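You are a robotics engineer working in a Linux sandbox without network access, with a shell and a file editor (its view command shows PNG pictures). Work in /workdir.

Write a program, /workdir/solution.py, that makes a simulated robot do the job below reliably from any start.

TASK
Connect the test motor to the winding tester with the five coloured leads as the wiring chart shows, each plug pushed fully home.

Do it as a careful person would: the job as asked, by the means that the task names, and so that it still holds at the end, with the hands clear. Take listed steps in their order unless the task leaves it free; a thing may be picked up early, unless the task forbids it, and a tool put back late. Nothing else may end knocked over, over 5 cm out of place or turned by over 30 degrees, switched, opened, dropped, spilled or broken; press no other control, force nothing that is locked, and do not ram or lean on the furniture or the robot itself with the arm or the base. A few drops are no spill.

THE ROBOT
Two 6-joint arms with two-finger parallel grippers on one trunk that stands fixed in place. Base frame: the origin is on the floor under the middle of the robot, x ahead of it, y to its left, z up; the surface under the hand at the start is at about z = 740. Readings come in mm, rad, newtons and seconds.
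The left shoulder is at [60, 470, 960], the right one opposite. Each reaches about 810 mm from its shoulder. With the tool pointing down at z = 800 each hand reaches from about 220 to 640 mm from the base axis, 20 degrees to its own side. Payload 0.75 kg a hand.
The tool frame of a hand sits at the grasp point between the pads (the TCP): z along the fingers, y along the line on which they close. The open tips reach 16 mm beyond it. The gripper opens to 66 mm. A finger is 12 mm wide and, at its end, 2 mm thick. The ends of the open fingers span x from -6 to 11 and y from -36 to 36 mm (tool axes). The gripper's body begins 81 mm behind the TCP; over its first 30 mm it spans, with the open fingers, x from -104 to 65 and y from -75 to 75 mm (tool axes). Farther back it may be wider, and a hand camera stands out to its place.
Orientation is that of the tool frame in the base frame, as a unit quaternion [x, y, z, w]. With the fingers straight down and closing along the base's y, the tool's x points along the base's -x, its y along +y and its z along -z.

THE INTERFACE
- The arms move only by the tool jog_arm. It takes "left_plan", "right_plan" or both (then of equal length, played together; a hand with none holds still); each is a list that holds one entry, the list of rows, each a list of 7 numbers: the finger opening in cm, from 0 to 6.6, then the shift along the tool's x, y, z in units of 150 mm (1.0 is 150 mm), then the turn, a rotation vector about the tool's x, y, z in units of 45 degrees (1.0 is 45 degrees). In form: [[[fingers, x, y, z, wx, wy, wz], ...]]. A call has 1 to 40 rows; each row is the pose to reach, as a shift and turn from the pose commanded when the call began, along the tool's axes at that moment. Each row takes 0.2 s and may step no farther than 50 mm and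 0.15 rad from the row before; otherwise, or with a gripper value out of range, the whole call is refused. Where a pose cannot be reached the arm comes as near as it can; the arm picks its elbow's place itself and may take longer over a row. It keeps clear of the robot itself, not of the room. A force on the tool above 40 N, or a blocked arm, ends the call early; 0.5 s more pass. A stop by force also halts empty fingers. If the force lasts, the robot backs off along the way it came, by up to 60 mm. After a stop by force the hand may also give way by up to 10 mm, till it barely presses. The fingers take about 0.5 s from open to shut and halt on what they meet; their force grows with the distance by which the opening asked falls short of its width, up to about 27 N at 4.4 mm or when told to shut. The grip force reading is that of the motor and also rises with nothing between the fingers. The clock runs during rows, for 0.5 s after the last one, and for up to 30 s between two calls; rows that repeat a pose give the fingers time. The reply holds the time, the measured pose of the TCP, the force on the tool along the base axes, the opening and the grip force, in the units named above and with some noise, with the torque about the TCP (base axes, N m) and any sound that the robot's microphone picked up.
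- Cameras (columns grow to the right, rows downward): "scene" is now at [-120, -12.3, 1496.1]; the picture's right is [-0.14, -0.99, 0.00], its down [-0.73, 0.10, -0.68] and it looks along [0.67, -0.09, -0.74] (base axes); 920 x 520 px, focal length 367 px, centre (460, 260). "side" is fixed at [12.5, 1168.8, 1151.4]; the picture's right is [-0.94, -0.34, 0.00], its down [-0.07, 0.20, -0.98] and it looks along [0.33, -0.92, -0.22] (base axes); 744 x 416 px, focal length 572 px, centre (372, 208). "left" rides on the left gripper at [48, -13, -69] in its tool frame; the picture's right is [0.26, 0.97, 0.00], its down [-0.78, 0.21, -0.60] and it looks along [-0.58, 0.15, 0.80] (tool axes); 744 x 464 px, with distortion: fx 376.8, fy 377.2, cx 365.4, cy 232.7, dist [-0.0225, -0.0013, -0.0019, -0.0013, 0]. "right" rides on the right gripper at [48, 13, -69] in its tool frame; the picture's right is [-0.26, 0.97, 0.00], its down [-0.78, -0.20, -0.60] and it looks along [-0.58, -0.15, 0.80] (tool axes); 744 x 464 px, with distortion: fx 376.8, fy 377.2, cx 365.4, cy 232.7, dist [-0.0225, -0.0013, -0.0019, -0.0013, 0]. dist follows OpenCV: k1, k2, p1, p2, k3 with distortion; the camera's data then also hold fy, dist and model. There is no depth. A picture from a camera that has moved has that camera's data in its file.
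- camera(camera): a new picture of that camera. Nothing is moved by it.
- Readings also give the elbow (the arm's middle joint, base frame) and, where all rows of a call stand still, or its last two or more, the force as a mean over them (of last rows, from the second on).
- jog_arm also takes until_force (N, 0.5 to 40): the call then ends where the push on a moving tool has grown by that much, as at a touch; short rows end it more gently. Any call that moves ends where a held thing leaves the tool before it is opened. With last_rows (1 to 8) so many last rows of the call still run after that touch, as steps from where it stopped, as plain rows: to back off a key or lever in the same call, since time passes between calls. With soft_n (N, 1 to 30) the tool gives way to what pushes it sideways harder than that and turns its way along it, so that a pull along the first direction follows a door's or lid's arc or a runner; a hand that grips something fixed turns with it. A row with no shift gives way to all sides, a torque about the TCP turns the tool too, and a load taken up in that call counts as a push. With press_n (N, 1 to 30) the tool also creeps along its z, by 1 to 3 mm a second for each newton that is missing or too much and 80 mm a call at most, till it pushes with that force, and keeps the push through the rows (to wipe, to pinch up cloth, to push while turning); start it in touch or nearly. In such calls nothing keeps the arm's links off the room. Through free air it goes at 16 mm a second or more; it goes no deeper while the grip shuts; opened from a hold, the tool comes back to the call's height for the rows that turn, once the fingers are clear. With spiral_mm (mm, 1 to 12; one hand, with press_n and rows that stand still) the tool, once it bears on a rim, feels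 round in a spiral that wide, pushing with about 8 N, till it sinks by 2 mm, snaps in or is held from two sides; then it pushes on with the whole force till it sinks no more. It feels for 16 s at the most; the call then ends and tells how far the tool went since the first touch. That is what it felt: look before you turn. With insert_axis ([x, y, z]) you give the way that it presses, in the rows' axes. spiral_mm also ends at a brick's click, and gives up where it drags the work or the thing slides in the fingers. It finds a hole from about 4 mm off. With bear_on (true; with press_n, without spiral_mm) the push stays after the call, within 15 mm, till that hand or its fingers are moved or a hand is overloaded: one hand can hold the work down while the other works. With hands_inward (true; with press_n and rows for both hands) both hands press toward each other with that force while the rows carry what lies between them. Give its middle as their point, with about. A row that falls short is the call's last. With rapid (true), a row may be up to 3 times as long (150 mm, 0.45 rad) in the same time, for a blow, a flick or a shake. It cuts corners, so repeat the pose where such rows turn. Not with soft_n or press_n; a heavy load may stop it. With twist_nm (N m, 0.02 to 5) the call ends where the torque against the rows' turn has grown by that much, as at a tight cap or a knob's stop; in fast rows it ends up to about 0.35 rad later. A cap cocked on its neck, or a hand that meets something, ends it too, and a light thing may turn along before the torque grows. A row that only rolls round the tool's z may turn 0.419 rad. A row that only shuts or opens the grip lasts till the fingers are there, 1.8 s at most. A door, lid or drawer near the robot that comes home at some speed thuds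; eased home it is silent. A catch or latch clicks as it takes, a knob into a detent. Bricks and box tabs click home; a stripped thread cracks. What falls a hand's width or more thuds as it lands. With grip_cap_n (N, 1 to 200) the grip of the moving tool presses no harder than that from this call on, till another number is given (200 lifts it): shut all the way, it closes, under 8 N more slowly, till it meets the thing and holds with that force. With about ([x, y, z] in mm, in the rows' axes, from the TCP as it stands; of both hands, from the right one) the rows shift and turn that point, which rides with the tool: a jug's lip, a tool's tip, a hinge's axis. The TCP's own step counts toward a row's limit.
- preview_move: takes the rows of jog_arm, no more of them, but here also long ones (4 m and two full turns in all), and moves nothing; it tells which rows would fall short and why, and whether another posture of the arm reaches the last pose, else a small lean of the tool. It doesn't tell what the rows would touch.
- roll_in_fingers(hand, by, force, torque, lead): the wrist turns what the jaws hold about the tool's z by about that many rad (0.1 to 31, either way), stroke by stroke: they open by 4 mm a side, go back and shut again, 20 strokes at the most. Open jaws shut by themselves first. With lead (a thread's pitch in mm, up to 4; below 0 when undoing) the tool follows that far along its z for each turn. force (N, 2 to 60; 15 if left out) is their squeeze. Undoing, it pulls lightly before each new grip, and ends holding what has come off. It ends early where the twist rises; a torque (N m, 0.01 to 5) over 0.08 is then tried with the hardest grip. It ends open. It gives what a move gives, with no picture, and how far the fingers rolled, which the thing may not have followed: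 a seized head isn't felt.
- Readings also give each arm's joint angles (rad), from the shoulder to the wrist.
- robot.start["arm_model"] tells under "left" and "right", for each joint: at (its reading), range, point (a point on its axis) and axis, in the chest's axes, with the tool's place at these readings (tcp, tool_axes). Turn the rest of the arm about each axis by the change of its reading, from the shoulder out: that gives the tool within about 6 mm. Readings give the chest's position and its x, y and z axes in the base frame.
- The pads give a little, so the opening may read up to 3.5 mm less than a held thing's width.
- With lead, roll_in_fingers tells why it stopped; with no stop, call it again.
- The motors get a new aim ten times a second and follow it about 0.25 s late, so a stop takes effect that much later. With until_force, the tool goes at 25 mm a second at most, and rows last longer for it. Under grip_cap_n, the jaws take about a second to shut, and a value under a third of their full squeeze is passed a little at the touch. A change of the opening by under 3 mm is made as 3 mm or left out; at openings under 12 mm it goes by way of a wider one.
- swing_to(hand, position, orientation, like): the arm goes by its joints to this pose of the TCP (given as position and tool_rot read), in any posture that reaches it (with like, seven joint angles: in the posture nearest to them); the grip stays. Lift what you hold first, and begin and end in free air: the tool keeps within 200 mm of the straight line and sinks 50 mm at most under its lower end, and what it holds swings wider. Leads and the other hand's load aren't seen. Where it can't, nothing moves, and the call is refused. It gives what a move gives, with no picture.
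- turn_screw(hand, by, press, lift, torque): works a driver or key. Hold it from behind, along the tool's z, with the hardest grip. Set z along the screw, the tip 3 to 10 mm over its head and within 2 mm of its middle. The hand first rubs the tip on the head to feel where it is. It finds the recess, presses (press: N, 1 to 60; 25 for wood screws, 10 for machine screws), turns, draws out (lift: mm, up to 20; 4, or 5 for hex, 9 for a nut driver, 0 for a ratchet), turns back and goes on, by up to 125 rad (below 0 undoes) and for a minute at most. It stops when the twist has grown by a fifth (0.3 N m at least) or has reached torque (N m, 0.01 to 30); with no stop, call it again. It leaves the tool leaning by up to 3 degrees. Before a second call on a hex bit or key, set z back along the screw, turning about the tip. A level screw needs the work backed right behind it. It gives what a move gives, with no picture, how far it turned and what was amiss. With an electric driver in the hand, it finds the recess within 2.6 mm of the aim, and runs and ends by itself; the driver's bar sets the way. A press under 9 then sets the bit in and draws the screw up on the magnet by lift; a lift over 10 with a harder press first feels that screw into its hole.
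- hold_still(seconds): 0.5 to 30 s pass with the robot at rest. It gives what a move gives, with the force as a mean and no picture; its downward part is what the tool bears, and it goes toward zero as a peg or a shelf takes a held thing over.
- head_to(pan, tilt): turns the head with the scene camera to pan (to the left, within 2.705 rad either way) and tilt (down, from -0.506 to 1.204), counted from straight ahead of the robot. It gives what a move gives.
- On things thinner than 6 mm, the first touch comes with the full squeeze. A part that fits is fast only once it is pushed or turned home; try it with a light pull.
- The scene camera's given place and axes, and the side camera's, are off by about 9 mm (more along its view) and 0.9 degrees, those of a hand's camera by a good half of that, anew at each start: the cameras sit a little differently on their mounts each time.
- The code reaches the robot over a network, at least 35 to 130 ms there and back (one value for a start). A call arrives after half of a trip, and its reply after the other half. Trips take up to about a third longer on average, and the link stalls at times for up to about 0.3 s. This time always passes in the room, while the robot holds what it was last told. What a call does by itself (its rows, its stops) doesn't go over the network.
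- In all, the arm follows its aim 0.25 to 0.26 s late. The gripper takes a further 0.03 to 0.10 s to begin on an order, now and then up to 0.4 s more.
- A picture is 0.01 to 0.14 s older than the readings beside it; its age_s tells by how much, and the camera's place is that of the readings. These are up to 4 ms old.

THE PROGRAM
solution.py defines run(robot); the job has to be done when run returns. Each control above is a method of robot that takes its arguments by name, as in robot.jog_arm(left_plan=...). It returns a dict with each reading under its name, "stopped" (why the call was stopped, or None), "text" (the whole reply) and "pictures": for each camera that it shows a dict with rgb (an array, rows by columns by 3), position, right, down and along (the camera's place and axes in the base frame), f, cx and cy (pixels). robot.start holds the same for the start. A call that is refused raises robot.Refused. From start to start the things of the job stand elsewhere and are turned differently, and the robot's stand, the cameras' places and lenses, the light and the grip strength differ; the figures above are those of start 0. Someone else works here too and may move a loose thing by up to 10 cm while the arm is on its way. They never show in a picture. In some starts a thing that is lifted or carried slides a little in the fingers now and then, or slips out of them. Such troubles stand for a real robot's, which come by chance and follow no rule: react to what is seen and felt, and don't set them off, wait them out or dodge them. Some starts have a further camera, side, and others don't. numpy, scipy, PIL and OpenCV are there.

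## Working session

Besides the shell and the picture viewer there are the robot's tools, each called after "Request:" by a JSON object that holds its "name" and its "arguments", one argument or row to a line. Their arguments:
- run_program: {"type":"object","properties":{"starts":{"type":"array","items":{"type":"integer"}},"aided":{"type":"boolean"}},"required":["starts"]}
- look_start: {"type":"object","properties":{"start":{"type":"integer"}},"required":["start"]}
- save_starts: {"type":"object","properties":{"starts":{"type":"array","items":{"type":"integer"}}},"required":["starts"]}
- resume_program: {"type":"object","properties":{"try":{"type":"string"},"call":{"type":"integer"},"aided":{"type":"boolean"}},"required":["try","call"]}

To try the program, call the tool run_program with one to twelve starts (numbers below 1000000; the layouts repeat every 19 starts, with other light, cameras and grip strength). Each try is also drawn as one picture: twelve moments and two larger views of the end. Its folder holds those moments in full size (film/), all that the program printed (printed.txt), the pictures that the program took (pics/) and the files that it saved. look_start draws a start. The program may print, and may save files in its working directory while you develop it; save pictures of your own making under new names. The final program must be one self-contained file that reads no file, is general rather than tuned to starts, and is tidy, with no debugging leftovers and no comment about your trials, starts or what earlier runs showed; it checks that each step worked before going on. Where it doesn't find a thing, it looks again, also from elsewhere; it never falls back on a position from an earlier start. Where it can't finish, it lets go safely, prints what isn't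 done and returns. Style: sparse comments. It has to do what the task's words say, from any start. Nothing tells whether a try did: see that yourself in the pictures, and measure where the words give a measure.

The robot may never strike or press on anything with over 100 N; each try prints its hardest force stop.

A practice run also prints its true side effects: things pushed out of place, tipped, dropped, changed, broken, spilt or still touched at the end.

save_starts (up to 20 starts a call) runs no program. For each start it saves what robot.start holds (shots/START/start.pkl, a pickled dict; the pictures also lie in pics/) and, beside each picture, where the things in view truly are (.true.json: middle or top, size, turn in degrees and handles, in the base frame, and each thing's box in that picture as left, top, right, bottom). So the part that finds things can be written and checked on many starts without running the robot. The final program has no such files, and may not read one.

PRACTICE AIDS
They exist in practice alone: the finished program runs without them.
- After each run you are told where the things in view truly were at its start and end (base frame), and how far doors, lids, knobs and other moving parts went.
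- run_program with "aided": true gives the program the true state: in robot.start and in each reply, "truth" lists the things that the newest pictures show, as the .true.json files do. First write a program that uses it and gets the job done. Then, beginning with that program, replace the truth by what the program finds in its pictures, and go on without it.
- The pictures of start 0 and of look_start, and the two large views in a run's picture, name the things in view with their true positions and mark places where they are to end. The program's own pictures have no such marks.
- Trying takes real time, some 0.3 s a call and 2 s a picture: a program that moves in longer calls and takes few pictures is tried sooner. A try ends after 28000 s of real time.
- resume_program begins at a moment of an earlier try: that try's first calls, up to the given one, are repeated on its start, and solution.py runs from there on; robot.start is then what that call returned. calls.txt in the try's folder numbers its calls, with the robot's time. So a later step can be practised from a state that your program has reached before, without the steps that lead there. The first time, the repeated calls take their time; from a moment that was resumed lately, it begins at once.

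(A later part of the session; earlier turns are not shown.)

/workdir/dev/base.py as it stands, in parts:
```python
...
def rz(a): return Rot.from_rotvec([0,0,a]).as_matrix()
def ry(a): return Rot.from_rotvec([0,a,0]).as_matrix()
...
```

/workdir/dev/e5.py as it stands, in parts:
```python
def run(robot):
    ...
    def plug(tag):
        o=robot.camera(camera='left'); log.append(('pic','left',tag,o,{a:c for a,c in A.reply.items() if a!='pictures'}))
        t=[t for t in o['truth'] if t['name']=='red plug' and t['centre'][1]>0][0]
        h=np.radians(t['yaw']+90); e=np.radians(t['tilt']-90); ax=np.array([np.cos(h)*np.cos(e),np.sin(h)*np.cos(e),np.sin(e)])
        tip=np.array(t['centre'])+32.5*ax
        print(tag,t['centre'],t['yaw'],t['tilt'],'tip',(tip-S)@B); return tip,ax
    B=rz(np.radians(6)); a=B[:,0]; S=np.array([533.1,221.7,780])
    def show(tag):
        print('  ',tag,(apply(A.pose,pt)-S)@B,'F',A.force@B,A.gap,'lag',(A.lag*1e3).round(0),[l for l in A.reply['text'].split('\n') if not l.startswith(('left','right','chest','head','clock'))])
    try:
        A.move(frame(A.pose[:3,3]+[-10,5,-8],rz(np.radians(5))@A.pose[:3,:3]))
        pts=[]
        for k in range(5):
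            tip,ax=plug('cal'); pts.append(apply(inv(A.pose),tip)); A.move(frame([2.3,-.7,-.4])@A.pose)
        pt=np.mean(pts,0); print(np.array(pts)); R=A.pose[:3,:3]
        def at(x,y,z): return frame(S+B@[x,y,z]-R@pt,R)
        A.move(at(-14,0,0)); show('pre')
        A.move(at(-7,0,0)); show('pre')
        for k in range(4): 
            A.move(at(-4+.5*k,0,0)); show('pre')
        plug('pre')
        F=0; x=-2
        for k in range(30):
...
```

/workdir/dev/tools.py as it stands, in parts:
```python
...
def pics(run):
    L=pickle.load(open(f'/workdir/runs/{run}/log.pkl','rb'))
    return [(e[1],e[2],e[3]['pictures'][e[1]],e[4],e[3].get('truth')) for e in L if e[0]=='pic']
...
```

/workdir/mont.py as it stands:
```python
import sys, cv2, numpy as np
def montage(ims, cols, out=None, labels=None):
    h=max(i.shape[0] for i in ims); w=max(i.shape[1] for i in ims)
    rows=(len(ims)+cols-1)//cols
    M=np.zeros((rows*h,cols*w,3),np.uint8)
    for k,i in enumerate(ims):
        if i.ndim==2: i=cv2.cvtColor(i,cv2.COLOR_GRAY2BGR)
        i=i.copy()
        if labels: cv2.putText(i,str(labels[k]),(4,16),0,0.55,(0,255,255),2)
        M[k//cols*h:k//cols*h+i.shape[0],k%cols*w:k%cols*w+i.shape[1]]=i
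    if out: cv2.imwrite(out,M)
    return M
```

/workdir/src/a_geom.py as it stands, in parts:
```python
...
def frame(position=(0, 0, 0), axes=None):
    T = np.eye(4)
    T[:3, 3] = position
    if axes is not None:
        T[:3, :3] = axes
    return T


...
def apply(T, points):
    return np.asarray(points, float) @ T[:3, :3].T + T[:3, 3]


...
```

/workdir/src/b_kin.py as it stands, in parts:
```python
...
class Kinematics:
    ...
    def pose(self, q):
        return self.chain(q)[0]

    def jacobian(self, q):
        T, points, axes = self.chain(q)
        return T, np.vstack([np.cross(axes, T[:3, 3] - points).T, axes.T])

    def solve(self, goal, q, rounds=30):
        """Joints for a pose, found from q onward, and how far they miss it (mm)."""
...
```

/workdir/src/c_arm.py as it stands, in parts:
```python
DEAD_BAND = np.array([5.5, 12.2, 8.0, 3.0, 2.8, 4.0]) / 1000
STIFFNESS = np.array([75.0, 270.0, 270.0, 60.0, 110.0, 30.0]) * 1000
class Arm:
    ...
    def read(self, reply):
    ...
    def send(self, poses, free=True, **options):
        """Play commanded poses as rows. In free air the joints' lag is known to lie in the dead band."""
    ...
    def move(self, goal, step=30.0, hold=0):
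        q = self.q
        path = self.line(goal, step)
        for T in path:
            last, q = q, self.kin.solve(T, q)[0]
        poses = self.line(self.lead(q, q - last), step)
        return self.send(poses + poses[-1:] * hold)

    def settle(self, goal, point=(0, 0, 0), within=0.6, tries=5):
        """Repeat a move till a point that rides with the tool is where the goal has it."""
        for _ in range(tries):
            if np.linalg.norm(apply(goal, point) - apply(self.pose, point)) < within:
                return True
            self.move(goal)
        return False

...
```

```bash
cd /workdir/dev; ls ../runs/006_start0/film; python3 -c "
from tools import *
P=pics('006_start0')
def crop(rgb,x,y,w,h,s): return cv2.resize(rgb[y:y+h,x:x+w,::-1],None,fx=s,fy=s,interpolation=cv2.INTER_CUBIC)
n=[5,6,7,10]
montage([crop(P[k][2]['rgb'],310,100,150,200,2.4) for k in n],4,'../view/a.png',n)
"; python3 -c "
import cv2; print(cv2.imread('../runs/006_start0/film.png').shape)"
```

```text
00_36s.png
01_42s.png
02_42s.png
03_48s.png
04_54s.png
05_54s.png
06_60s.png
07_60s.png
08_66s.png
09_72s.png
10_72s.png
11_72s.png
(1000, 1280, 3)
```

View /workdir/view/a.png

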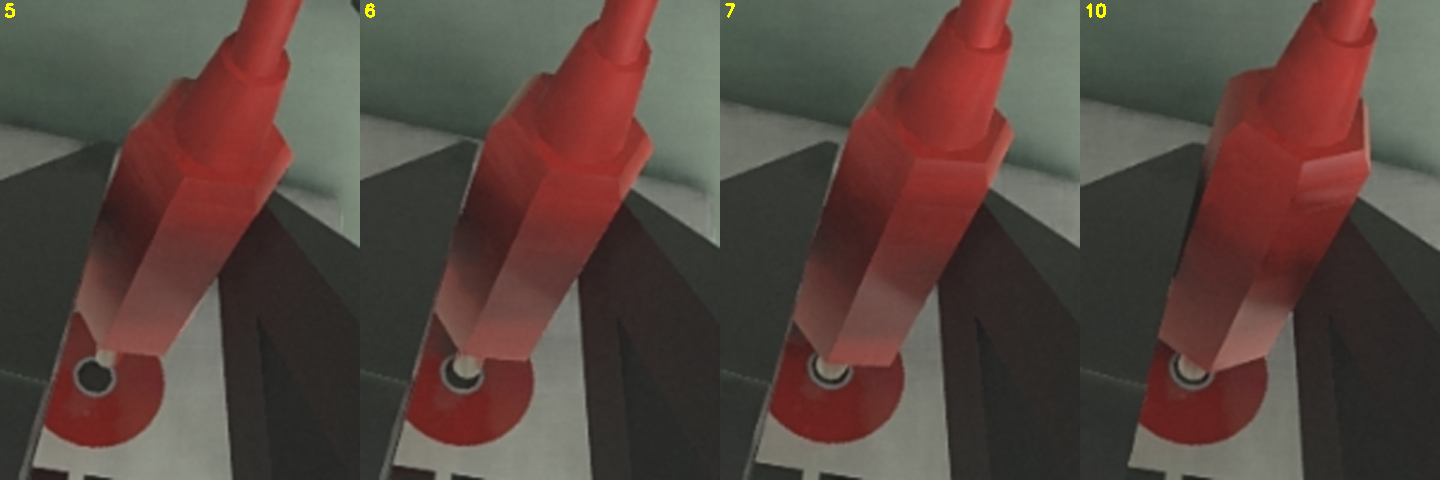

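View /workdir/runs/006_start0/film.png

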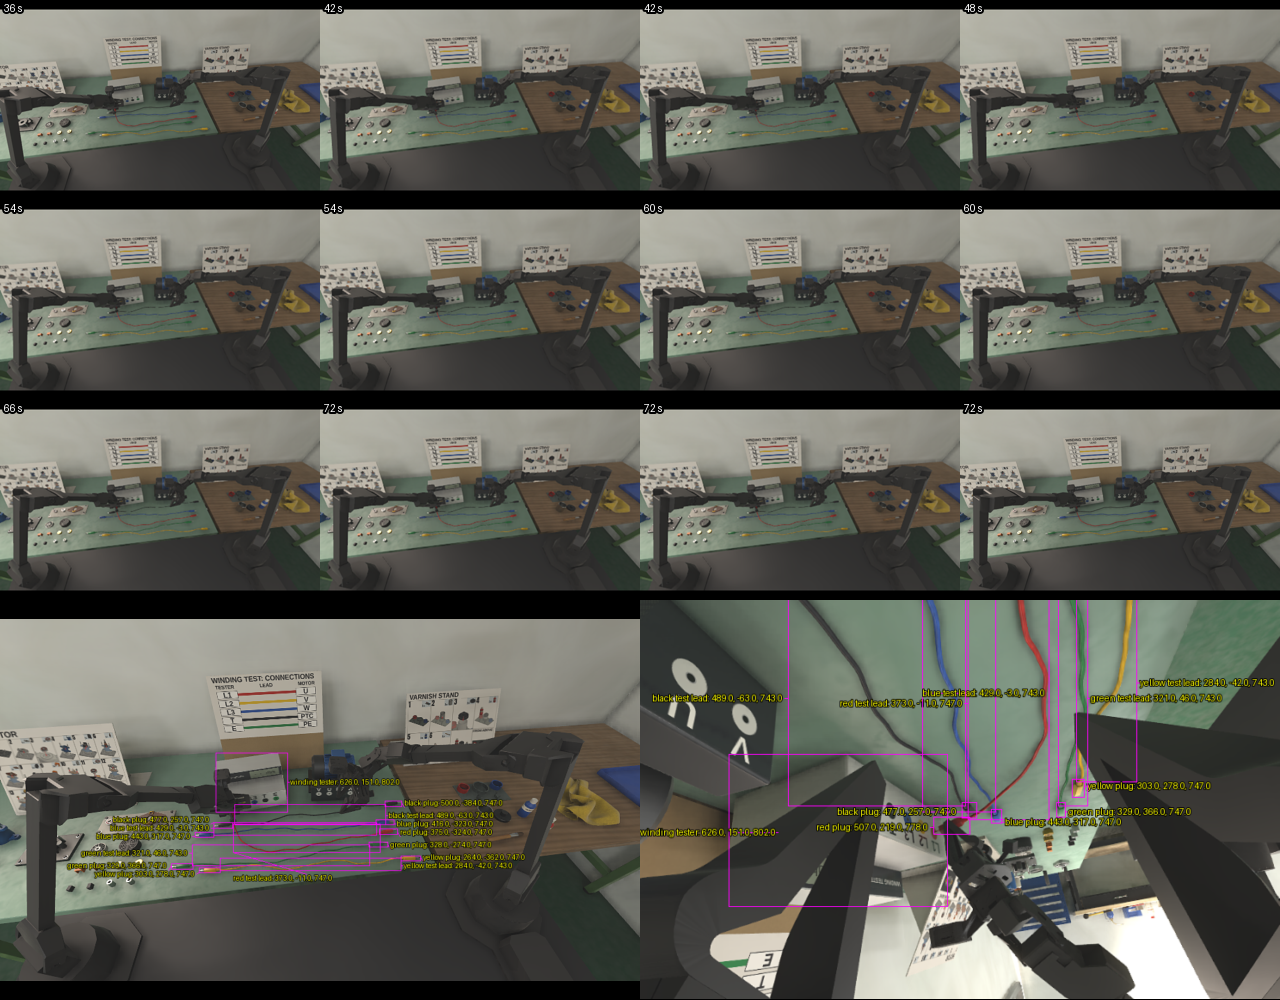

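```bash
cd /workdir; python3 - <<'E'
s=open('dev/e5.py').read()
i=s.index("        pt=np.mean(pts,0)"); j=s.index("    finally")
s=s[:i]+'''        pt=np.mean(pts,0); R=B@ry(np.radians(2.2))@B.T@A.pose[:3,:3]; R=rz(np.radians(-.8))@R
        def at(x,y,z): return frame(S+B@[x,y,z]-R@pt,R)
        A.move(at(-14,0,0)); show('pre')
        A.move(at(-7,0,0)); show('pre')
        A.settle(at(-3,0,0),pt,0.5,8); show('pre')
        plug('pre')
        F=0; x=-3; dy=dz=0
        for k in range(26):
            x0=x; x=max(x,((apply(A.pose,pt)-S)@B)[0])
            if k and x-x0<0.5: F+=1.5
            q=A.kin.solve(at(x+1.2,dy,dz),A.q)[0]; T,J=A.kin.jacobian(q)
            way=np.linalg.solve(J,np.r_[a,0,0,0])
            tau=J.T@np.r_[a*F,np.cross(R@pt,a*F)]
            A.send([A.kin.pose(q+DEAD_BAND*np.tanh(way/np.abs(way).max()*8)+tau/STIFFNESS)]*3,free=False); show(f'push {F:.1f} {dy:.1f} {dz:.1f}')
            tip,ax=plug('push'); ax=ax@B; e=(apply(A.pose,pt)-S)@B
            if x>2: dy+=0.7*ax[1]*35; dz+=0.7*ax[2]*35
            if F>25 or (F>7 and x<2): break
'''+s[j:]
open('dev/e6.py','w').write(s)
E
cat dev/base.py dev/am.py src/a_geom.py src/b_kin.py src/c_arm.py dev/e6.py > solution.py
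```

```text
(no output)
```

Request:
{"name": "resume_program", "arguments": {
  "try": "runs/003_start0",
  "call": 41,
  "aided": true
}}

```text
start 0: the program ran to its end; ended at 60 s after 40 calls; force stops 0; side effects: wt red lead a is still touched; picture: runs/007_start0/film.png
truly, at the start (base frame, mm): red test lead middle [371.0, -21.0, 743.0]; red plug middle [370.0, 300.0, 747.0], turned 0.0 degrees; red plug middle [373.0, -341.0, 747.0], turned 0.0 degrees; yellow test lead middle [284.0, -42.0, 743.0]; yellow plug middle [303.0, 278.0, 747.0], turned -4.0 degrees; yellow plug middle [264.0, -362.0, 747.0], turned -4.0 degrees; blue test lead middle [429.0, -3.0, 743.0]; blue plug middle [443.0, 317.0, 747.0], turned -2.0 degrees; blue plug middle [416.0, -323.0, 747.0], turned -2.0 degrees; black test lead middle [489.0, -63.0, 743.0]; black plug middle [477.0, 257.0, 747.0], turned 2.0 degrees; black plug middle [500.0, -384.0, 747.0], turned 2.0 degrees; green test lead middle [329.0, 46.0, 743.0]; green plug middle [329.0, 367.0, 747.0], turned 0.0 degrees; green plug middle [328.0, -274.0, 747.0], turned 0.0 degrees; test motor middle [636.0, -187.0, 810.0], turned -95.0 degrees
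truly, at the end (base frame, mm): red test lead middle [371.0, -10.0, 749.0]; red plug middle [501.0, 217.0, 778.0], turned -85.0 degrees; red plug middle [375.0, -324.0, 747.0], turned 6.0 degrees; yellow test lead middle [284.0, -42.0, 743.0]; yellow plug middle [303.0, 278.0, 747.0], turned -4.0 degrees; yellow plug middle [264.0, -362.0, 747.0], turned -4.0 degrees; blue test lead middle [429.0, -3.0, 743.0]; blue plug middle [443.0, 317.0, 747.0], turned -2.0 degrees; blue plug middle [416.0, -323.0, 747.0], turned -2.0 degrees; black test lead middle [489.0, -63.0, 743.0]; black plug middle [477.0, 257.0, 747.0], turned 2.0 degrees; black plug middle [500.0, -384.0, 747.0], turned 2.0 degrees; green test lead middle [321.0, 46.0, 743.0]; green plug middle [329.0, 366.0, 747.0], turned 0.0 degrees; green plug middle [328.0, -274.0, 747.0], turned 0.0 degrees; winding tester middle [626.0, 151.0, 802.0], turned -84.0 degrees
cal [483.0, 227.0, 777.0] -84.0 92 tip [-16.79  10.51  -1.87]
cal [483.0, 226.0, 774.0] -84.0 92 tip [-16.9    9.51  -4.87]
cal [485.0, 226.0, 772.0] -84.0 92 tip [-14.91   9.3   -6.87]
cal [487.0, 225.0, 771.0] -84.0 92 tip [-13.02   8.1   -7.87]
cal [488.0, 224.0, 771.0] -84.0 92 tip [-12.13   7.    -7.87]
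   pre [-13.39   0.61   0.37] F [-0.47  0.35 -2.  ] 14.6 lag [  4. -14.  -3.   0.  -3.  -0.] []
   pre [-8.25 -1.9   0.85] F [-2.46  2.47  0.8 ] 14.6 lag [-6. 14. -9. -2. -1.  0.] []
   pre [-2.43  1.79 -0.66] F [ 0.49 -0.15  0.9 ] 14.6 lag [ 5. 10.  6.  3.  2. -5.] []
pre [498.0, 220.0, 779.0] -85.0 90 tip [-2.59  1.41 -1.  ]
   push 0.0 0.0 0.0 [-1.32 -0.51 -2.3 ] F [-2.6   2.29  0.67] 14.6 lag [ -5.   5.   1. -14.  -3.   6.] []
push [499.0, 217.0, 778.0] -84.0 89 tip [-1.91 -1.11 -2.57]
   push 0.0 0.0 0.0 [-0.74  0.28 -2.25] F [-2.68  1.9   0.67] 14.6 lag [ -5.   7.  -2. -13.  -3.   5.] []
push [499.0, 218.0, 778.0] -84.0 89 tip [-1.8  -0.12 -2.57]
   push 0.0 0.0 0.0 [ 0.3  -0.35 -2.01] F [-2.8   2.01  1.07] 14.6 lag [ -5.   6.  -0. -13.  -3.   7.] []
push [500.0, 217.0, 778.0] -84.0 89 tip [-0.91 -1.21 -2.57]
   push 0.0 0.0 0.0 [ 0.6  -0.41 -1.91] F [-2.59  2.07  0.9 ] 14.6 lag [ -6.   7.  -2. -11.  -3.   3.] []
push [501.0, 217.0, 779.0] -84.0 89 tip [ 0.08 -1.32 -1.57]
   push 1.5 0.0 0.0 [ 0.96 -0.82 -2.11] F [-4.79  1.53  0.56] 14.6 lag [-12.   6.  -3. -18.  -4.  11.] []
push [501.0, 217.0, 778.0] -85.0 89 tip [ 0.07 -1.89 -2.57]
   push 3.0 0.0 0.0 [ 0.98 -0.71 -2.08] F [-6.51  1.7   1.54] 14.6 lag [-19.   6.  -5. -20.  -6.   9.] []
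push [501.0, 217.0, 778.0] -85.0 89 tip [ 0.07 -1.89 -2.57]
   push 4.5 0.0 0.0 [ 0.99 -0.74 -2.22] F [-8.38  0.82  0.96] 14.6 lag [-25.   4.  -6. -20.  -7.   3.] []
push [501.0, 217.0, 778.0] -84.0 89 tip [ 0.08 -1.32 -2.57]
   push 6.0 0.0 0.0 [ 1.   -0.66 -2.19] F [-8.76  1.37  1.69] 14.6 lag [-31.   3.  -7. -23.  -9.   6.] []
push [501.0, 217.0, 778.0] -85.0 89 tip [ 0.07 -1.89 -2.57]
   push 7.5 0.0 0.0 [ 1.08 -0.59 -2.38] F [-10.28   0.21   1.39] 14.6 lag [-36.   3.  -9. -28.  -8.   6.] []
push [501.0, 217.0, 778.0] -85.0 89 tip [ 0.07 -1.89 -2.57]
```

```bash
cd /workdir; cat $(ls -d runs/*|tail -1)/printed.txt | cut -c1-150 | sed -n 6,38p
```

```text
   pre [-13.39   0.61   0.37] F [-0.47  0.35 -2.  ] 14.6 lag [  4. -14.  -3.   0.  -3.  -0.] []
   pre [-8.25 -1.9   0.85] F [-2.46  2.47  0.8 ] 14.6 lag [-6. 14. -9. -2. -1.  0.] []
   pre [-2.43  1.79 -0.66] F [ 0.49 -0.15  0.9 ] 14.6 lag [ 5. 10.  6.  3.  2. -5.] []
pre [498.0, 220.0, 779.0] -85.0 90 tip [-2.59  1.41 -1.  ]
   push 0.0 0.0 0.0 [-1.32 -0.51 -2.3 ] F [-2.6   2.29  0.67] 14.6 lag [ -5.   5.   1. -14.  -3.   6.] []
push [499.0, 217.0, 778.0] -84.0 89 tip [-1.91 -1.11 -2.57]
   push 0.0 0.0 0.0 [-0.74  0.28 -2.25] F [-2.68  1.9   0.67] 14.6 lag [ -5.   7.  -2. -13.  -3.   5.] []
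push [499.0, 218.0, 778.0] -84.0 89 tip [-1.8  -0.12 -2.57]
   push 0.0 0.0 0.0 [ 0.3  -0.35 -2.01] F [-2.8   2.01  1.07] 14.6 lag [ -5.   6.  -0. -13.  -3.   7.] []
push [500.0, 217.0, 778.0] -84.0 89 tip [-0.91 -1.21 -2.57]
   push 0.0 0.0 0.0 [ 0.6  -0.41 -1.91] F [-2.59  2.07  0.9 ] 14.6 lag [ -6.   7.  -2. -11.  -3.   3.] []
push [501.0, 217.0, 779.0] -84.0 89 tip [ 0.08 -1.32 -1.57]
   push 1.5 0.0 0.0 [ 0.96 -0.82 -2.11] F [-4.79  1.53  0.56] 14.6 lag [-12.   6.  -3. -18.  -4.  11.] []
push [501.0, 217.0, 778.0] -85.0 89 tip [ 0.07 -1.89 -2.57]
   push 3.0 0.0 0.0 [ 0.98 -0.71 -2.08] F [-6.51  1.7   1.54] 14.6 lag [-19.   6.  -5. -20.  -6.   9.] []
push [501.0, 217.0, 778.0] -85.0 89 tip [ 0.07 -1.89 -2.57]
   push 4.5 0.0 0.0 [ 0.99 -0.74 -2.22] F [-8.38  0.82  0.96] 14.6 lag [-25.   4.  -6. -20.  -7.   3.] []
push [501.0, 217.0, 778.0] -84.0 89 tip [ 0.08 -1.32 -2.57]
   push 6.0 0.0 0.0 [ 1.   -0.66 -2.19] F [-8.76  1.37  1.69] 14.6 lag [-31.   3.  -7. -23.  -9.   6.] []
push [501.0, 217.0, 778.0] -85.0 89 tip [ 0.07 -1.89 -2.57]
   push 7.5 0.0 0.0 [ 1.08 -0.59 -2.38] F [-10.28   0.21   1.39] 14.6 lag [-36.   3.  -9. -28.  -8.   6.] []
push [501.0, 217.0, 778.0] -85.0 89 tip [ 0.07 -1.89 -2.57]
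```

```bash
cd /workdir && ls -la . src dev runs && cat src/a_geom.py src/b_kin.py src/c_arm.py
```

```text
.:
total 60
drwxr-xr-x  9 agent agent  4096 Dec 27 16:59 .
drwxr-xr-x 22 root  root   4096 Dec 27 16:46 ..
drwxr-xr-x  2 agent agent  4096 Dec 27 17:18 dev
-rw-r--r--  1 agent agent   522 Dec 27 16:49 mont.py
drwxr-xr-x  2 agent agent  4096 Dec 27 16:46 pics
drwxr-xr-x 10 agent agent  4096 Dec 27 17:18 runs
drwxr-xr-x 21 agent agent  4096 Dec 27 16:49 shots
-rw-r--r--  1 agent agent 14212 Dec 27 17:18 solution.py
drwxr-xr-x  2 agent agent  4096 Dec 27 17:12 src
drwxr-xr-x  3 agent agent  4096 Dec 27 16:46 start0
drwxr-xr-x  2 agent agent  4096 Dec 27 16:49 view

dev:
total 76
drwxr-xr-x 2 agent agent 4096 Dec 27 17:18 .
drwxr-xr-x 9 agent agent 4096 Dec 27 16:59 ..
-rw-r--r-- 1 agent agent 1520 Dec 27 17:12 am.py
-rw-r--r-- 1 agent agent 2066 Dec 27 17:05 base.py
-rw-r--r-- 1 agent agent 1484 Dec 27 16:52 e1.py
-rw-r--r-- 1 agent agent 1310 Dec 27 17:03 e2.py
-rw-r--r-- 1 agent agent 1380 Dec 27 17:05 e3.py
-rw-r--r-- 1 agent agent 1446 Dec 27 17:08 e4.py
-rw-r--r-- 1 agent agent 2082 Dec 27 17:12 e5.py
-rw-r--r-- 1 agent agent 2175 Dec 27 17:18 e6.py
-rw-r--r-- 1 agent agent 1277 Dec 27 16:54 g1.py
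-rw-r--r-- 1 agent agent 2097 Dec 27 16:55 g2.py
-rw-r--r-- 1 agent agent  684 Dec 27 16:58 g3.py
-rw-r--r-- 1 agent agent 1051 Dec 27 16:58 g4.py
-rw-r--r-- 1 agent agent 3547 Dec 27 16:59 g5.py
-rw-r--r-- 1 agent agent 1162 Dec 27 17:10 k1.py
-rw-r--r-- 1 agent agent 1254 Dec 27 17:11 k2.py
-rw-r--r-- 1 agent agent  887 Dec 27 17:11 k3.py
-rw-r--r-- 1 agent agent 1680 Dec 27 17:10 tools.py

runs:
total 40
drwxr-xr-x 10 agent agent 4096 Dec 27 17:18 .
drwxr-xr-x  9 agent agent 4096 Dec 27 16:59 ..
drwxr-xr-x  4 agent agent 4096 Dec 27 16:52 002_start0
drwxr-xr-x  4 agent agent 4096 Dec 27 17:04 003_start0
drwxr-xr-x  4 agent agent 4096 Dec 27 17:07 004_start0
drwxr-xr-x  4 agent agent 4096 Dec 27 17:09 005_start0
drwxr-xr-x  4 agent agent 4096 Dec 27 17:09 005_start4
drwxr-xr-x  4 agent agent 4096 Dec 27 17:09 005_start9
drwxr-xr-x  4 agent agent 4096 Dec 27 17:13 006_start0
drwxr-xr-x  4 agent agent 4096 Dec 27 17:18 007_start0

src:
total 20
drwxr-xr-x 2 agent agent 4096 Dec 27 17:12 .
drwxr-xr-x 9 agent agent 4096 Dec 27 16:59 ..
-rw-r--r-- 1 agent agent 2791 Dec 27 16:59 a_geom.py
-rw-r--r-- 1 agent agent 1981 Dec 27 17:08 b_kin.py
-rw-r--r-- 1 agent agent 3679 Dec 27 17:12 c_arm.py
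import numpy as np
import cv2
from scipy.optimize import least_squares
from scipy.spatial.transform import Rotation


def unit(v):
    v = np.asarray(v, float)
    return v / np.maximum(np.linalg.norm(v, axis=-1, keepdims=True), 1e-9)


def frame(position=(0, 0, 0), axes=None):
    T = np.eye(4)
    T[:3, 3] = position
    if axes is not None:
        T[:3, :3] = axes
    return T


def turn(vector):
    return frame(axes=Rotation.from_rotvec(vector).as_matrix())


def yawed(position, yaw):
    return frame(position) @ turn([0, 0, yaw])


def twist(x):
    """Pose from a shift (mm) and a rotation vector (rad)."""
    return frame(x[:3]) @ turn(x[3:6])


def untwist(T):
    return np.r_[T[:3, 3], Rotation.from_matrix(T[:3, :3]).as_rotvec()]


def inv(T):
    return frame(-T[:3, :3].T @ T[:3, 3], T[:3, :3].T)


def apply(T, points):
    return np.asarray(points, float) @ T[:3, :3].T + T[:3, 3]


def heading(T):
    return float(np.arctan2(T[1, 0], T[0, 0]))


def wrap(angle):
    return (angle + np.pi) % (2 * np.pi) - np.pi


def lookup(image, uv):
    """Bilinear samples of an image at an array of pixel positions."""
    flat = np.asarray(uv, np.float32).reshape(-1, 2)
    count = len(flat)
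    flat = np.concatenate([flat, np.zeros((-count % 1024, 2), np.float32)]).reshape(-1, 1024, 2)
    out = cv2.remap(image, flat, None, cv2.INTER_LINEAR, borderMode=cv2.BORDER_REPLICATE)
    return out.reshape(-1, *image.shape[2:])[:count].reshape(*np.shape(uv)[:-1], *image.shape[2:])


class Shot:
    """A picture and its lens."""

    def __init__(self, data):
        self.image = cv2.GaussianBlur(np.asarray(data["rgb"], np.float32), (0, 0), 0.6)
        self.height, self.width = self.image.shape[:2]
        self.focal = np.array([data["f"], data.get("fy", data["f"])], float)
        self.centre = np.array([data["cx"], data["cy"]], float)
        self.dist = np.asarray(data.get("dist", np.zeros(5)), float)
        axes = np.array([data["right"], data["down"], data["along"]], float).T
        self.pose = frame(data["position"], Rotation.from_matrix(axes).as_matrix())

    def project(self, points):
        depth = np.maximum(points[..., 2], 5.0)
        x, y = np.clip(points[..., 0] / depth, -2, 2), np.clip(points[..., 1] / depth, -2, 2)
        k1, k2, p1, p2, k3 = self.dist
        r2 = x * x + y * y
        gain = 1 + r2 * (k1 + r2 * (k2 + r2 * k3))
        u = x * gain + 2 * p1 * x * y + p2 * (r2 + 2 * x * x)
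        v = y * gain + 2 * p2 * x * y + p1 * (r2 + 2 * y * y)
        return np.stack([u, v], -1) * self.focal + self.centre

    def see(self, points):
        return self.project(apply(inv(self.pose), points))

    def inside(self, uv, margin=3):
        return ((uv >= margin) & (uv <= np.array([self.width, self.height]) - 1 - margin)).all(-1)
JOINTS = [0, 1, 3, 4, 5, 6]


class Kinematics:
    """The six moving joints of one arm."""

    def __init__(self, model, chest):
        self.zero = np.array(model["at"], float)[JOINTS]
        self.limits = np.array(model["range"], float)[JOINTS]
        self.points = apply(chest, np.array(model["point"], float)[JOINTS])
        self.axes = unit(np.array(model["axis"], float)[JOINTS] @ chest[:3, :3].T)
        tool = Rotation.from_matrix(np.array(model["tool_axes"], float).T).as_matrix()
        self.home = chest @ frame(model["tcp"], tool)

    def chain(self, q):
        """Tool pose, and a point and the axis of each joint."""
        turns = Rotation.from_rotvec(self.axes * (q - self.zero)[:, None]).as_matrix()
        R, p = np.eye(3), np.zeros(3)
        points, axes = np.zeros((6, 3)), np.zeros((6, 3))
        for j in range(6):
            points[j], axes[j] = R @ self.points[j] + p, R @ self.axes[j]
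            R = R @ turns[j]
            p = points[j] - R @ self.points[j]
        return frame(p, R) @ self.home, points, axes

    def pose(self, q):
        return self.chain(q)[0]

    def jacobian(self, q):
        T, points, axes = self.chain(q)
        return T, np.vstack([np.cross(axes, T[:3, 3] - points).T, axes.T])

    def solve(self, goal, q, rounds=30):
        """Joints for a pose, found from q onward, and how far they miss it (mm)."""
        q = np.array(q, float)
        weight = np.array([1, 1, 1, 200, 200, 200.0])
        for _ in range(rounds):
            T, J = self.jacobian(q)
            spin = Rotation.from_matrix(goal[:3, :3] @ T[:3, :3].T).as_rotvec()
            miss = np.r_[goal[:3, 3] - T[:3, 3], spin] * weight
            if np.linalg.norm(miss) < 0.01:
                break
            J = J * weight[:, None]
            step = np.linalg.solve(J.T @ J + 4 * np.eye(6), J.T @ miss)
            q = np.clip(q + step / max(1, np.abs(step).max() / 0.4), *self.limits.T)
        return q, float(np.linalg.norm(miss))
DEAD_BAND = np.array([5.5, 12.2, 8.0, 3.0, 2.8, 4.0]) / 1000
STIFFNESS = np.array([75.0, 270.0, 270.0, 60.0, 110.0, 30.0]) * 1000


class Arm:
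    """Moves one arm to poses as it reads them, making up for its soft, sticky joints."""

    def __init__(self, robot, side, reading):
        self.robot, self.side = robot, side
        chest = frame(reading["chest position"], Rotation.from_matrix(np.array(reading["chest axes"]).T).as_matrix())
        self.kin = Kinematics(robot.start["arm_model"][side], chest)
        self.read(reading)
        self.opening = min(self.gap, 66.0)
        self.lag = np.zeros(6)

    def read(self, reply):
        get = lambda name: reply[f"{self.side}_{name}"]
        self.reply = reply
        self.pose = frame(get("position"), Rotation.from_quat(get("tool_rot")).as_matrix())
        joints = np.array(get("joint angles"), float)[JOINTS]
        T, J = self.kin.jacobian(joints)
        weight = np.array([1 / 0.12] * 3 + [1 / 0.001] * 3)
        miss = np.r_[self.pose[:3, 3] - T[:3, 3], Rotation.from_matrix(self.pose[:3, :3] @ T[:3, :3].T).as_rotvec()]
        A = np.vstack([J * weight[:, None], np.eye(6) / 0.0008])
        self.q = joints + np.linalg.lstsq(A, np.r_[miss * weight, np.zeros(6)], rcond=None)[0]
        self.pose = self.kin.pose(self.q)
        self.force = np.array(reply.get(f"{self.side}_mean force", get("wrist_force")), float)
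        self.gap = float(get("finger_gap"))

    def send(self, poses, free=True, **options):
        """Play commanded poses as rows. In free air the joints' lag is known to lie in the dead band."""
        before = self.q
        back = inv(self.kin.pose(self.q + self.lag))
        rows = []
        for T in poses:
            x = untwist(back @ T)
            rows.append([self.opening / 10, *(x[:3] / 150).tolist(), *(x[3:] / (np.pi / 4)).tolist()])
        self.read(self.robot.jog_arm(**{f"{self.side}_plan": [rows]}, **options))
        self.lag = self.kin.solve(poses[-1], self.q)[0] - self.q
        if free:
            moved = self.q - before
            slid = np.abs(moved) > 0.004
            self.lag[slid] += 0.5 * (DEAD_BAND * np.sign(moved) - self.lag)[slid]
            self.lag = np.clip(self.lag, -1.15 * DEAD_BAND, 1.15 * DEAD_BAND)
        return self.reply["stopped"] is None

    def line(self, goal, step=30.0, spin=0.11):
        start = self.kin.pose(self.q + self.lag)
        x = untwist(inv(start) @ goal)
        count = int(np.ceil(max(1, np.linalg.norm(x[:3]) / step, np.linalg.norm(x[3:]) / spin)))
        return [start @ twist(x * (k + 1) / count) for k in range(count)]

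    def lead(self, q, travel):
        """The command under which the joints come to rest at q after sliding that way."""
        lag = np.where(np.abs(travel) > 0.0008, DEAD_BAND * np.sign(travel), self.q + self.lag - q)
        return self.kin.pose(q + np.clip(lag, -DEAD_BAND, DEAD_BAND))

    def move(self, goal, step=30.0, hold=0):
        q = self.q
        path = self.line(goal, step)
        for T in path:
            last, q = q, self.kin.solve(T, q)[0]
        poses = self.line(self.lead(q, q - last), step)
        return self.send(poses + poses[-1:] * hold)

    def settle(self, goal, point=(0, 0, 0), within=0.6, tries=5):
        """Repeat a move till a point that rides with the tool is where the goal has it."""
        for _ in range(tries):
            if np.linalg.norm(apply(goal, point) - apply(self.pose, point)) < within:
                return True
            self.move(goal)
        return False

    def grip(self, opening, rows=3):
        self.opening = opening
        return self.send([self.kin.pose(self.q + self.lag)] * rows, free=False)
```

```bash
cd /workdir && cat dev/base.py dev/tools.py dev/e6.py && cat mont.py
```

```text
import pickle, time
import numpy as np, cv2
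from scipy.spatial.transform import Rotation as Rot
np.set_printoptions(precision=2, suppress=True, linewidth=170)
DOWN=np.diag([-1.,1.,-1.])
def rz(a): return Rot.from_rotvec([0,0,a]).as_matrix()
def ry(a): return Rot.from_rotvec([0,a,0]).as_matrix()
def rx(a): return Rot.from_rotvec([a,0,0]).as_matrix()
def att(heading,pitch,roll=0):
    h,p,r=np.radians([heading,pitch,roll])
    return rz(h)@rx(r)@ry(-p)@DOWN
class Bot:
    def __init__(s,robot):
        s.r=robot; s.last=robot.start if 'left_position' in robot.start else robot.hold_still(seconds=0.5); s.grip={h:min(6.6,s.last[h+'_finger_gap']/10) for h in('left','right')}; s.log=[]
    def pose(s,h):
        return np.array(s.last[h+'_position'],float),Rot.from_quat(s.last[h+'_tool_rot']).as_matrix()
    def rows(s,h,P,R,step=35,turn=0.12,grip=None,hold=0):
        p,r=s.pose(h)
        if grip is not None: s.grip[h]=grip/10
        d=r.T@(np.array(P,float)-p); w=Rot.from_matrix(r.T@R).as_rotvec()
        n=int(max(1,np.ceil(np.linalg.norm(d)/step),np.ceil(np.linalg.norm(w)/turn)))
        rows=[[s.grip[h],*(d*k/n/150),*(w*k/n/(np.pi/4))] for k in range(1,n+1)]
        return [[float(x) for x in q] for q in rows+[rows[-1]]*hold]
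    def jog(s,h,rows,**k):
        t=time.time()
        s.last=s.r.jog_arm(**{h+'_plan':[rows]},**k)
        s.log.append(('jog',h,rows,k,{a:b for a,b in s.last.items() if a!='pictures'}))
        if s.last['stopped']: print('STOPPED',s.last['stopped'])
        return s.last
    def go(s,h,P,R,step=35,turn=0.12,grip=None,hold=0,**k):
        o=s.jog(h,s.rows(h,P,R,step,turn,grip,hold),**k)
        p,r=s.pose(h)
        print(h,'go',np.array(P),'err',p-P,np.degrees(Rot.from_matrix(r@R.T).as_rotvec()),'F',o[h+'_wrist_force'],'q',o[h+'_joint angles'],'t',o['clock'])
        return o
    def pic(s,c,tag=''):
        o=s.r.camera(camera=c)
        s.log.append(('pic',c,tag,o,{a:b for a,b in s.last.items() if a!='pictures'}))
        return o['pictures'][c]
    def save(s): pickle.dump(s.log,open('log.pkl','wb'))
import pickle, json, sys
import numpy as np, cv2
sys.path.insert(0,'/workdir')
from mont import montage
from scipy.spatial.transform import Rotation as Rot
from scipy.optimize import least_squares
np.set_printoptions(precision=2, suppress=True, linewidth=170)
K=np.array([[376.8,0,365.4],[0,377.2,232.7],[0,0,1]]); D=np.array([-0.0225,-0.0013,-0.0019,-0.0013,0])
def proj(X):
    X=np.asarray(X,float).reshape(-1,3)
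    return cv2.projectPoints(X,np.zeros(3),np.zeros(3),K,D)[0].reshape(-1,2)
def pics(run):
    L=pickle.load(open(f'/workdir/runs/{run}/log.pkl','rb'))
    return [(e[1],e[2],e[3]['pictures'][e[1]],e[4],e[3].get('truth')) for e in L if e[0]=='pic']
def camRT(p): return np.array([p['right'],p['down'],p['along']]).T, np.array(p['position'])
def plot(series,w=330,h=240,title=''):
    """series: list of (x,y,style)"""
    im=np.full((h,w,3),255,np.uint8); cols=[(200,0,0),(0,0,220),(0,150,0),(0,0,0),(200,0,200),(0,160,200)]
    X=np.concatenate([np.asarray(s[0],float) for s in series]); Y=np.concatenate([np.asarray(s[1],float) for s in series])
    x0,x1,y0,y1=X.min(),X.max()+1e-9,Y.min(),Y.max()+1e-9
    f=lambda x,y:(int(40+(x-x0)/(x1-x0)*(w-50)),int(h-18-(y-y0)/(y1-y0)*(h-36)))
    if y0<0<y1: cv2.line(im,f(x0,0),f(x1,0),(200,200,200))
    for k,s in enumerate(series):
        p=[f(x,y) for x,y in zip(s[0],s[1])]
        if len(s)<3 or s[2]=='-':
            for a,b in zip(p,p[1:]): cv2.line(im,a,b,cols[k%6],1,cv2.LINE_AA)
        for a in p: cv2.circle(im,a,1,cols[k%6],-1)
    for t,o in((f'{y1:.3g}',(0,20)),(f'{y0:.3g}',(0,h-18)),(f'{x0:.3g}',(30,h-3)),(f'{x1:.3g}',(w-40,h-3)),(title,(60,11))): cv2.putText(im,t,o,0,0.38,(0,0,0))
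    return im
def run(robot):
    robot.start['arm_model']=ARM_MODEL
    r0=robot.start if 'left_position' in robot.start else robot.hold_still(seconds=0.5)
    A=Arm(robot,'left',r0); A.opening=0; log=[]
    def plug(tag):
        o=robot.camera(camera='left'); log.append(('pic','left',tag,o,{a:c for a,c in A.reply.items() if a!='pictures'}))
        t=[t for t in o['truth'] if t['name']=='red plug' and t['centre'][1]>0][0]
        h=np.radians(t['yaw']+90); e=np.radians(t['tilt']-90); ax=np.array([np.cos(h)*np.cos(e),np.sin(h)*np.cos(e),np.sin(e)])
        tip=np.array(t['centre'])+32.5*ax
        print(tag,t['centre'],t['yaw'],t['tilt'],'tip',(tip-S)@B); return tip,ax
    B=rz(np.radians(6)); a=B[:,0]; S=np.array([533.1,221.7,780])
    def show(tag):
        print('  ',tag,(apply(A.pose,pt)-S)@B,'F',A.force@B,A.gap,'lag',(A.lag*1e3).round(0),[l for l in A.reply['text'].split('\n') if not l.startswith(('left','right','chest','head','clock'))])
    try:
        A.move(frame(A.pose[:3,3]+[-10,5,-8],rz(np.radians(5))@A.pose[:3,:3]))
        pts=[]
        for k in range(5):
            tip,ax=plug('cal'); pts.append(apply(inv(A.pose),tip)); A.move(frame([2.3,-.7,-.4])@A.pose)
        pt=np.mean(pts,0); R=B@ry(np.radians(2.2))@B.T@A.pose[:3,:3]; R=rz(np.radians(-.8))@R
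        def at(x,y,z): return frame(S+B@[x,y,z]-R@pt,R)
        A.move(at(-14,0,0)); show('pre')
        A.move(at(-7,0,0)); show('pre')
        A.settle(at(-3,0,0),pt,0.5,8); show('pre')
        plug('pre')
        F=0; x=-3; dy=dz=0
        for k in range(26):
            x0=x; x=max(x,((apply(A.pose,pt)-S)@B)[0])
            if k and x-x0<0.5: F+=1.5
            q=A.kin.solve(at(x+1.2,dy,dz),A.q)[0]; T,J=A.kin.jacobian(q)
            way=np.linalg.solve(J,np.r_[a,0,0,0])
            tau=J.T@np.r_[a*F,np.cross(R@pt,a*F)]
            A.send([A.kin.pose(q+DEAD_BAND*np.tanh(way/np.abs(way).max()*8)+tau/STIFFNESS)]*3,free=False); show(f'push {F:.1f} {dy:.1f} {dz:.1f}')
            tip,ax=plug('push'); ax=ax@B; e=(apply(A.pose,pt)-S)@B
            if x>2: dy+=0.7*ax[1]*35; dz+=0.7*ax[2]*35
            if F>25 or (F>7 and x<2): break
    finally:
        pickle.dump(log,open('log.pkl','wb'))
import sys, cv2, numpy as np
def montage(ims, cols, out=None, labels=None):
    h=max(i.shape[0] for i in ims); w=max(i.shape[1] for i in ims)
    rows=(len(ims)+cols-1)//cols
    M=np.zeros((rows*h,cols*w,3),np.uint8)
    for k,i in enumerate(ims):
        if i.ndim==2: i=cv2.cvtColor(i,cv2.COLOR_GRAY2BGR)
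        i=i.copy()
        if labels: cv2.putText(i,str(labels[k]),(4,16),0,0.55,(0,255,255),2)
        M[k//cols*h:k//cols*h+i.shape[0],k%cols*w:k%cols*w+i.shape[1]]=i
    if out: cv2.imwrite(out,M)
    return M
```

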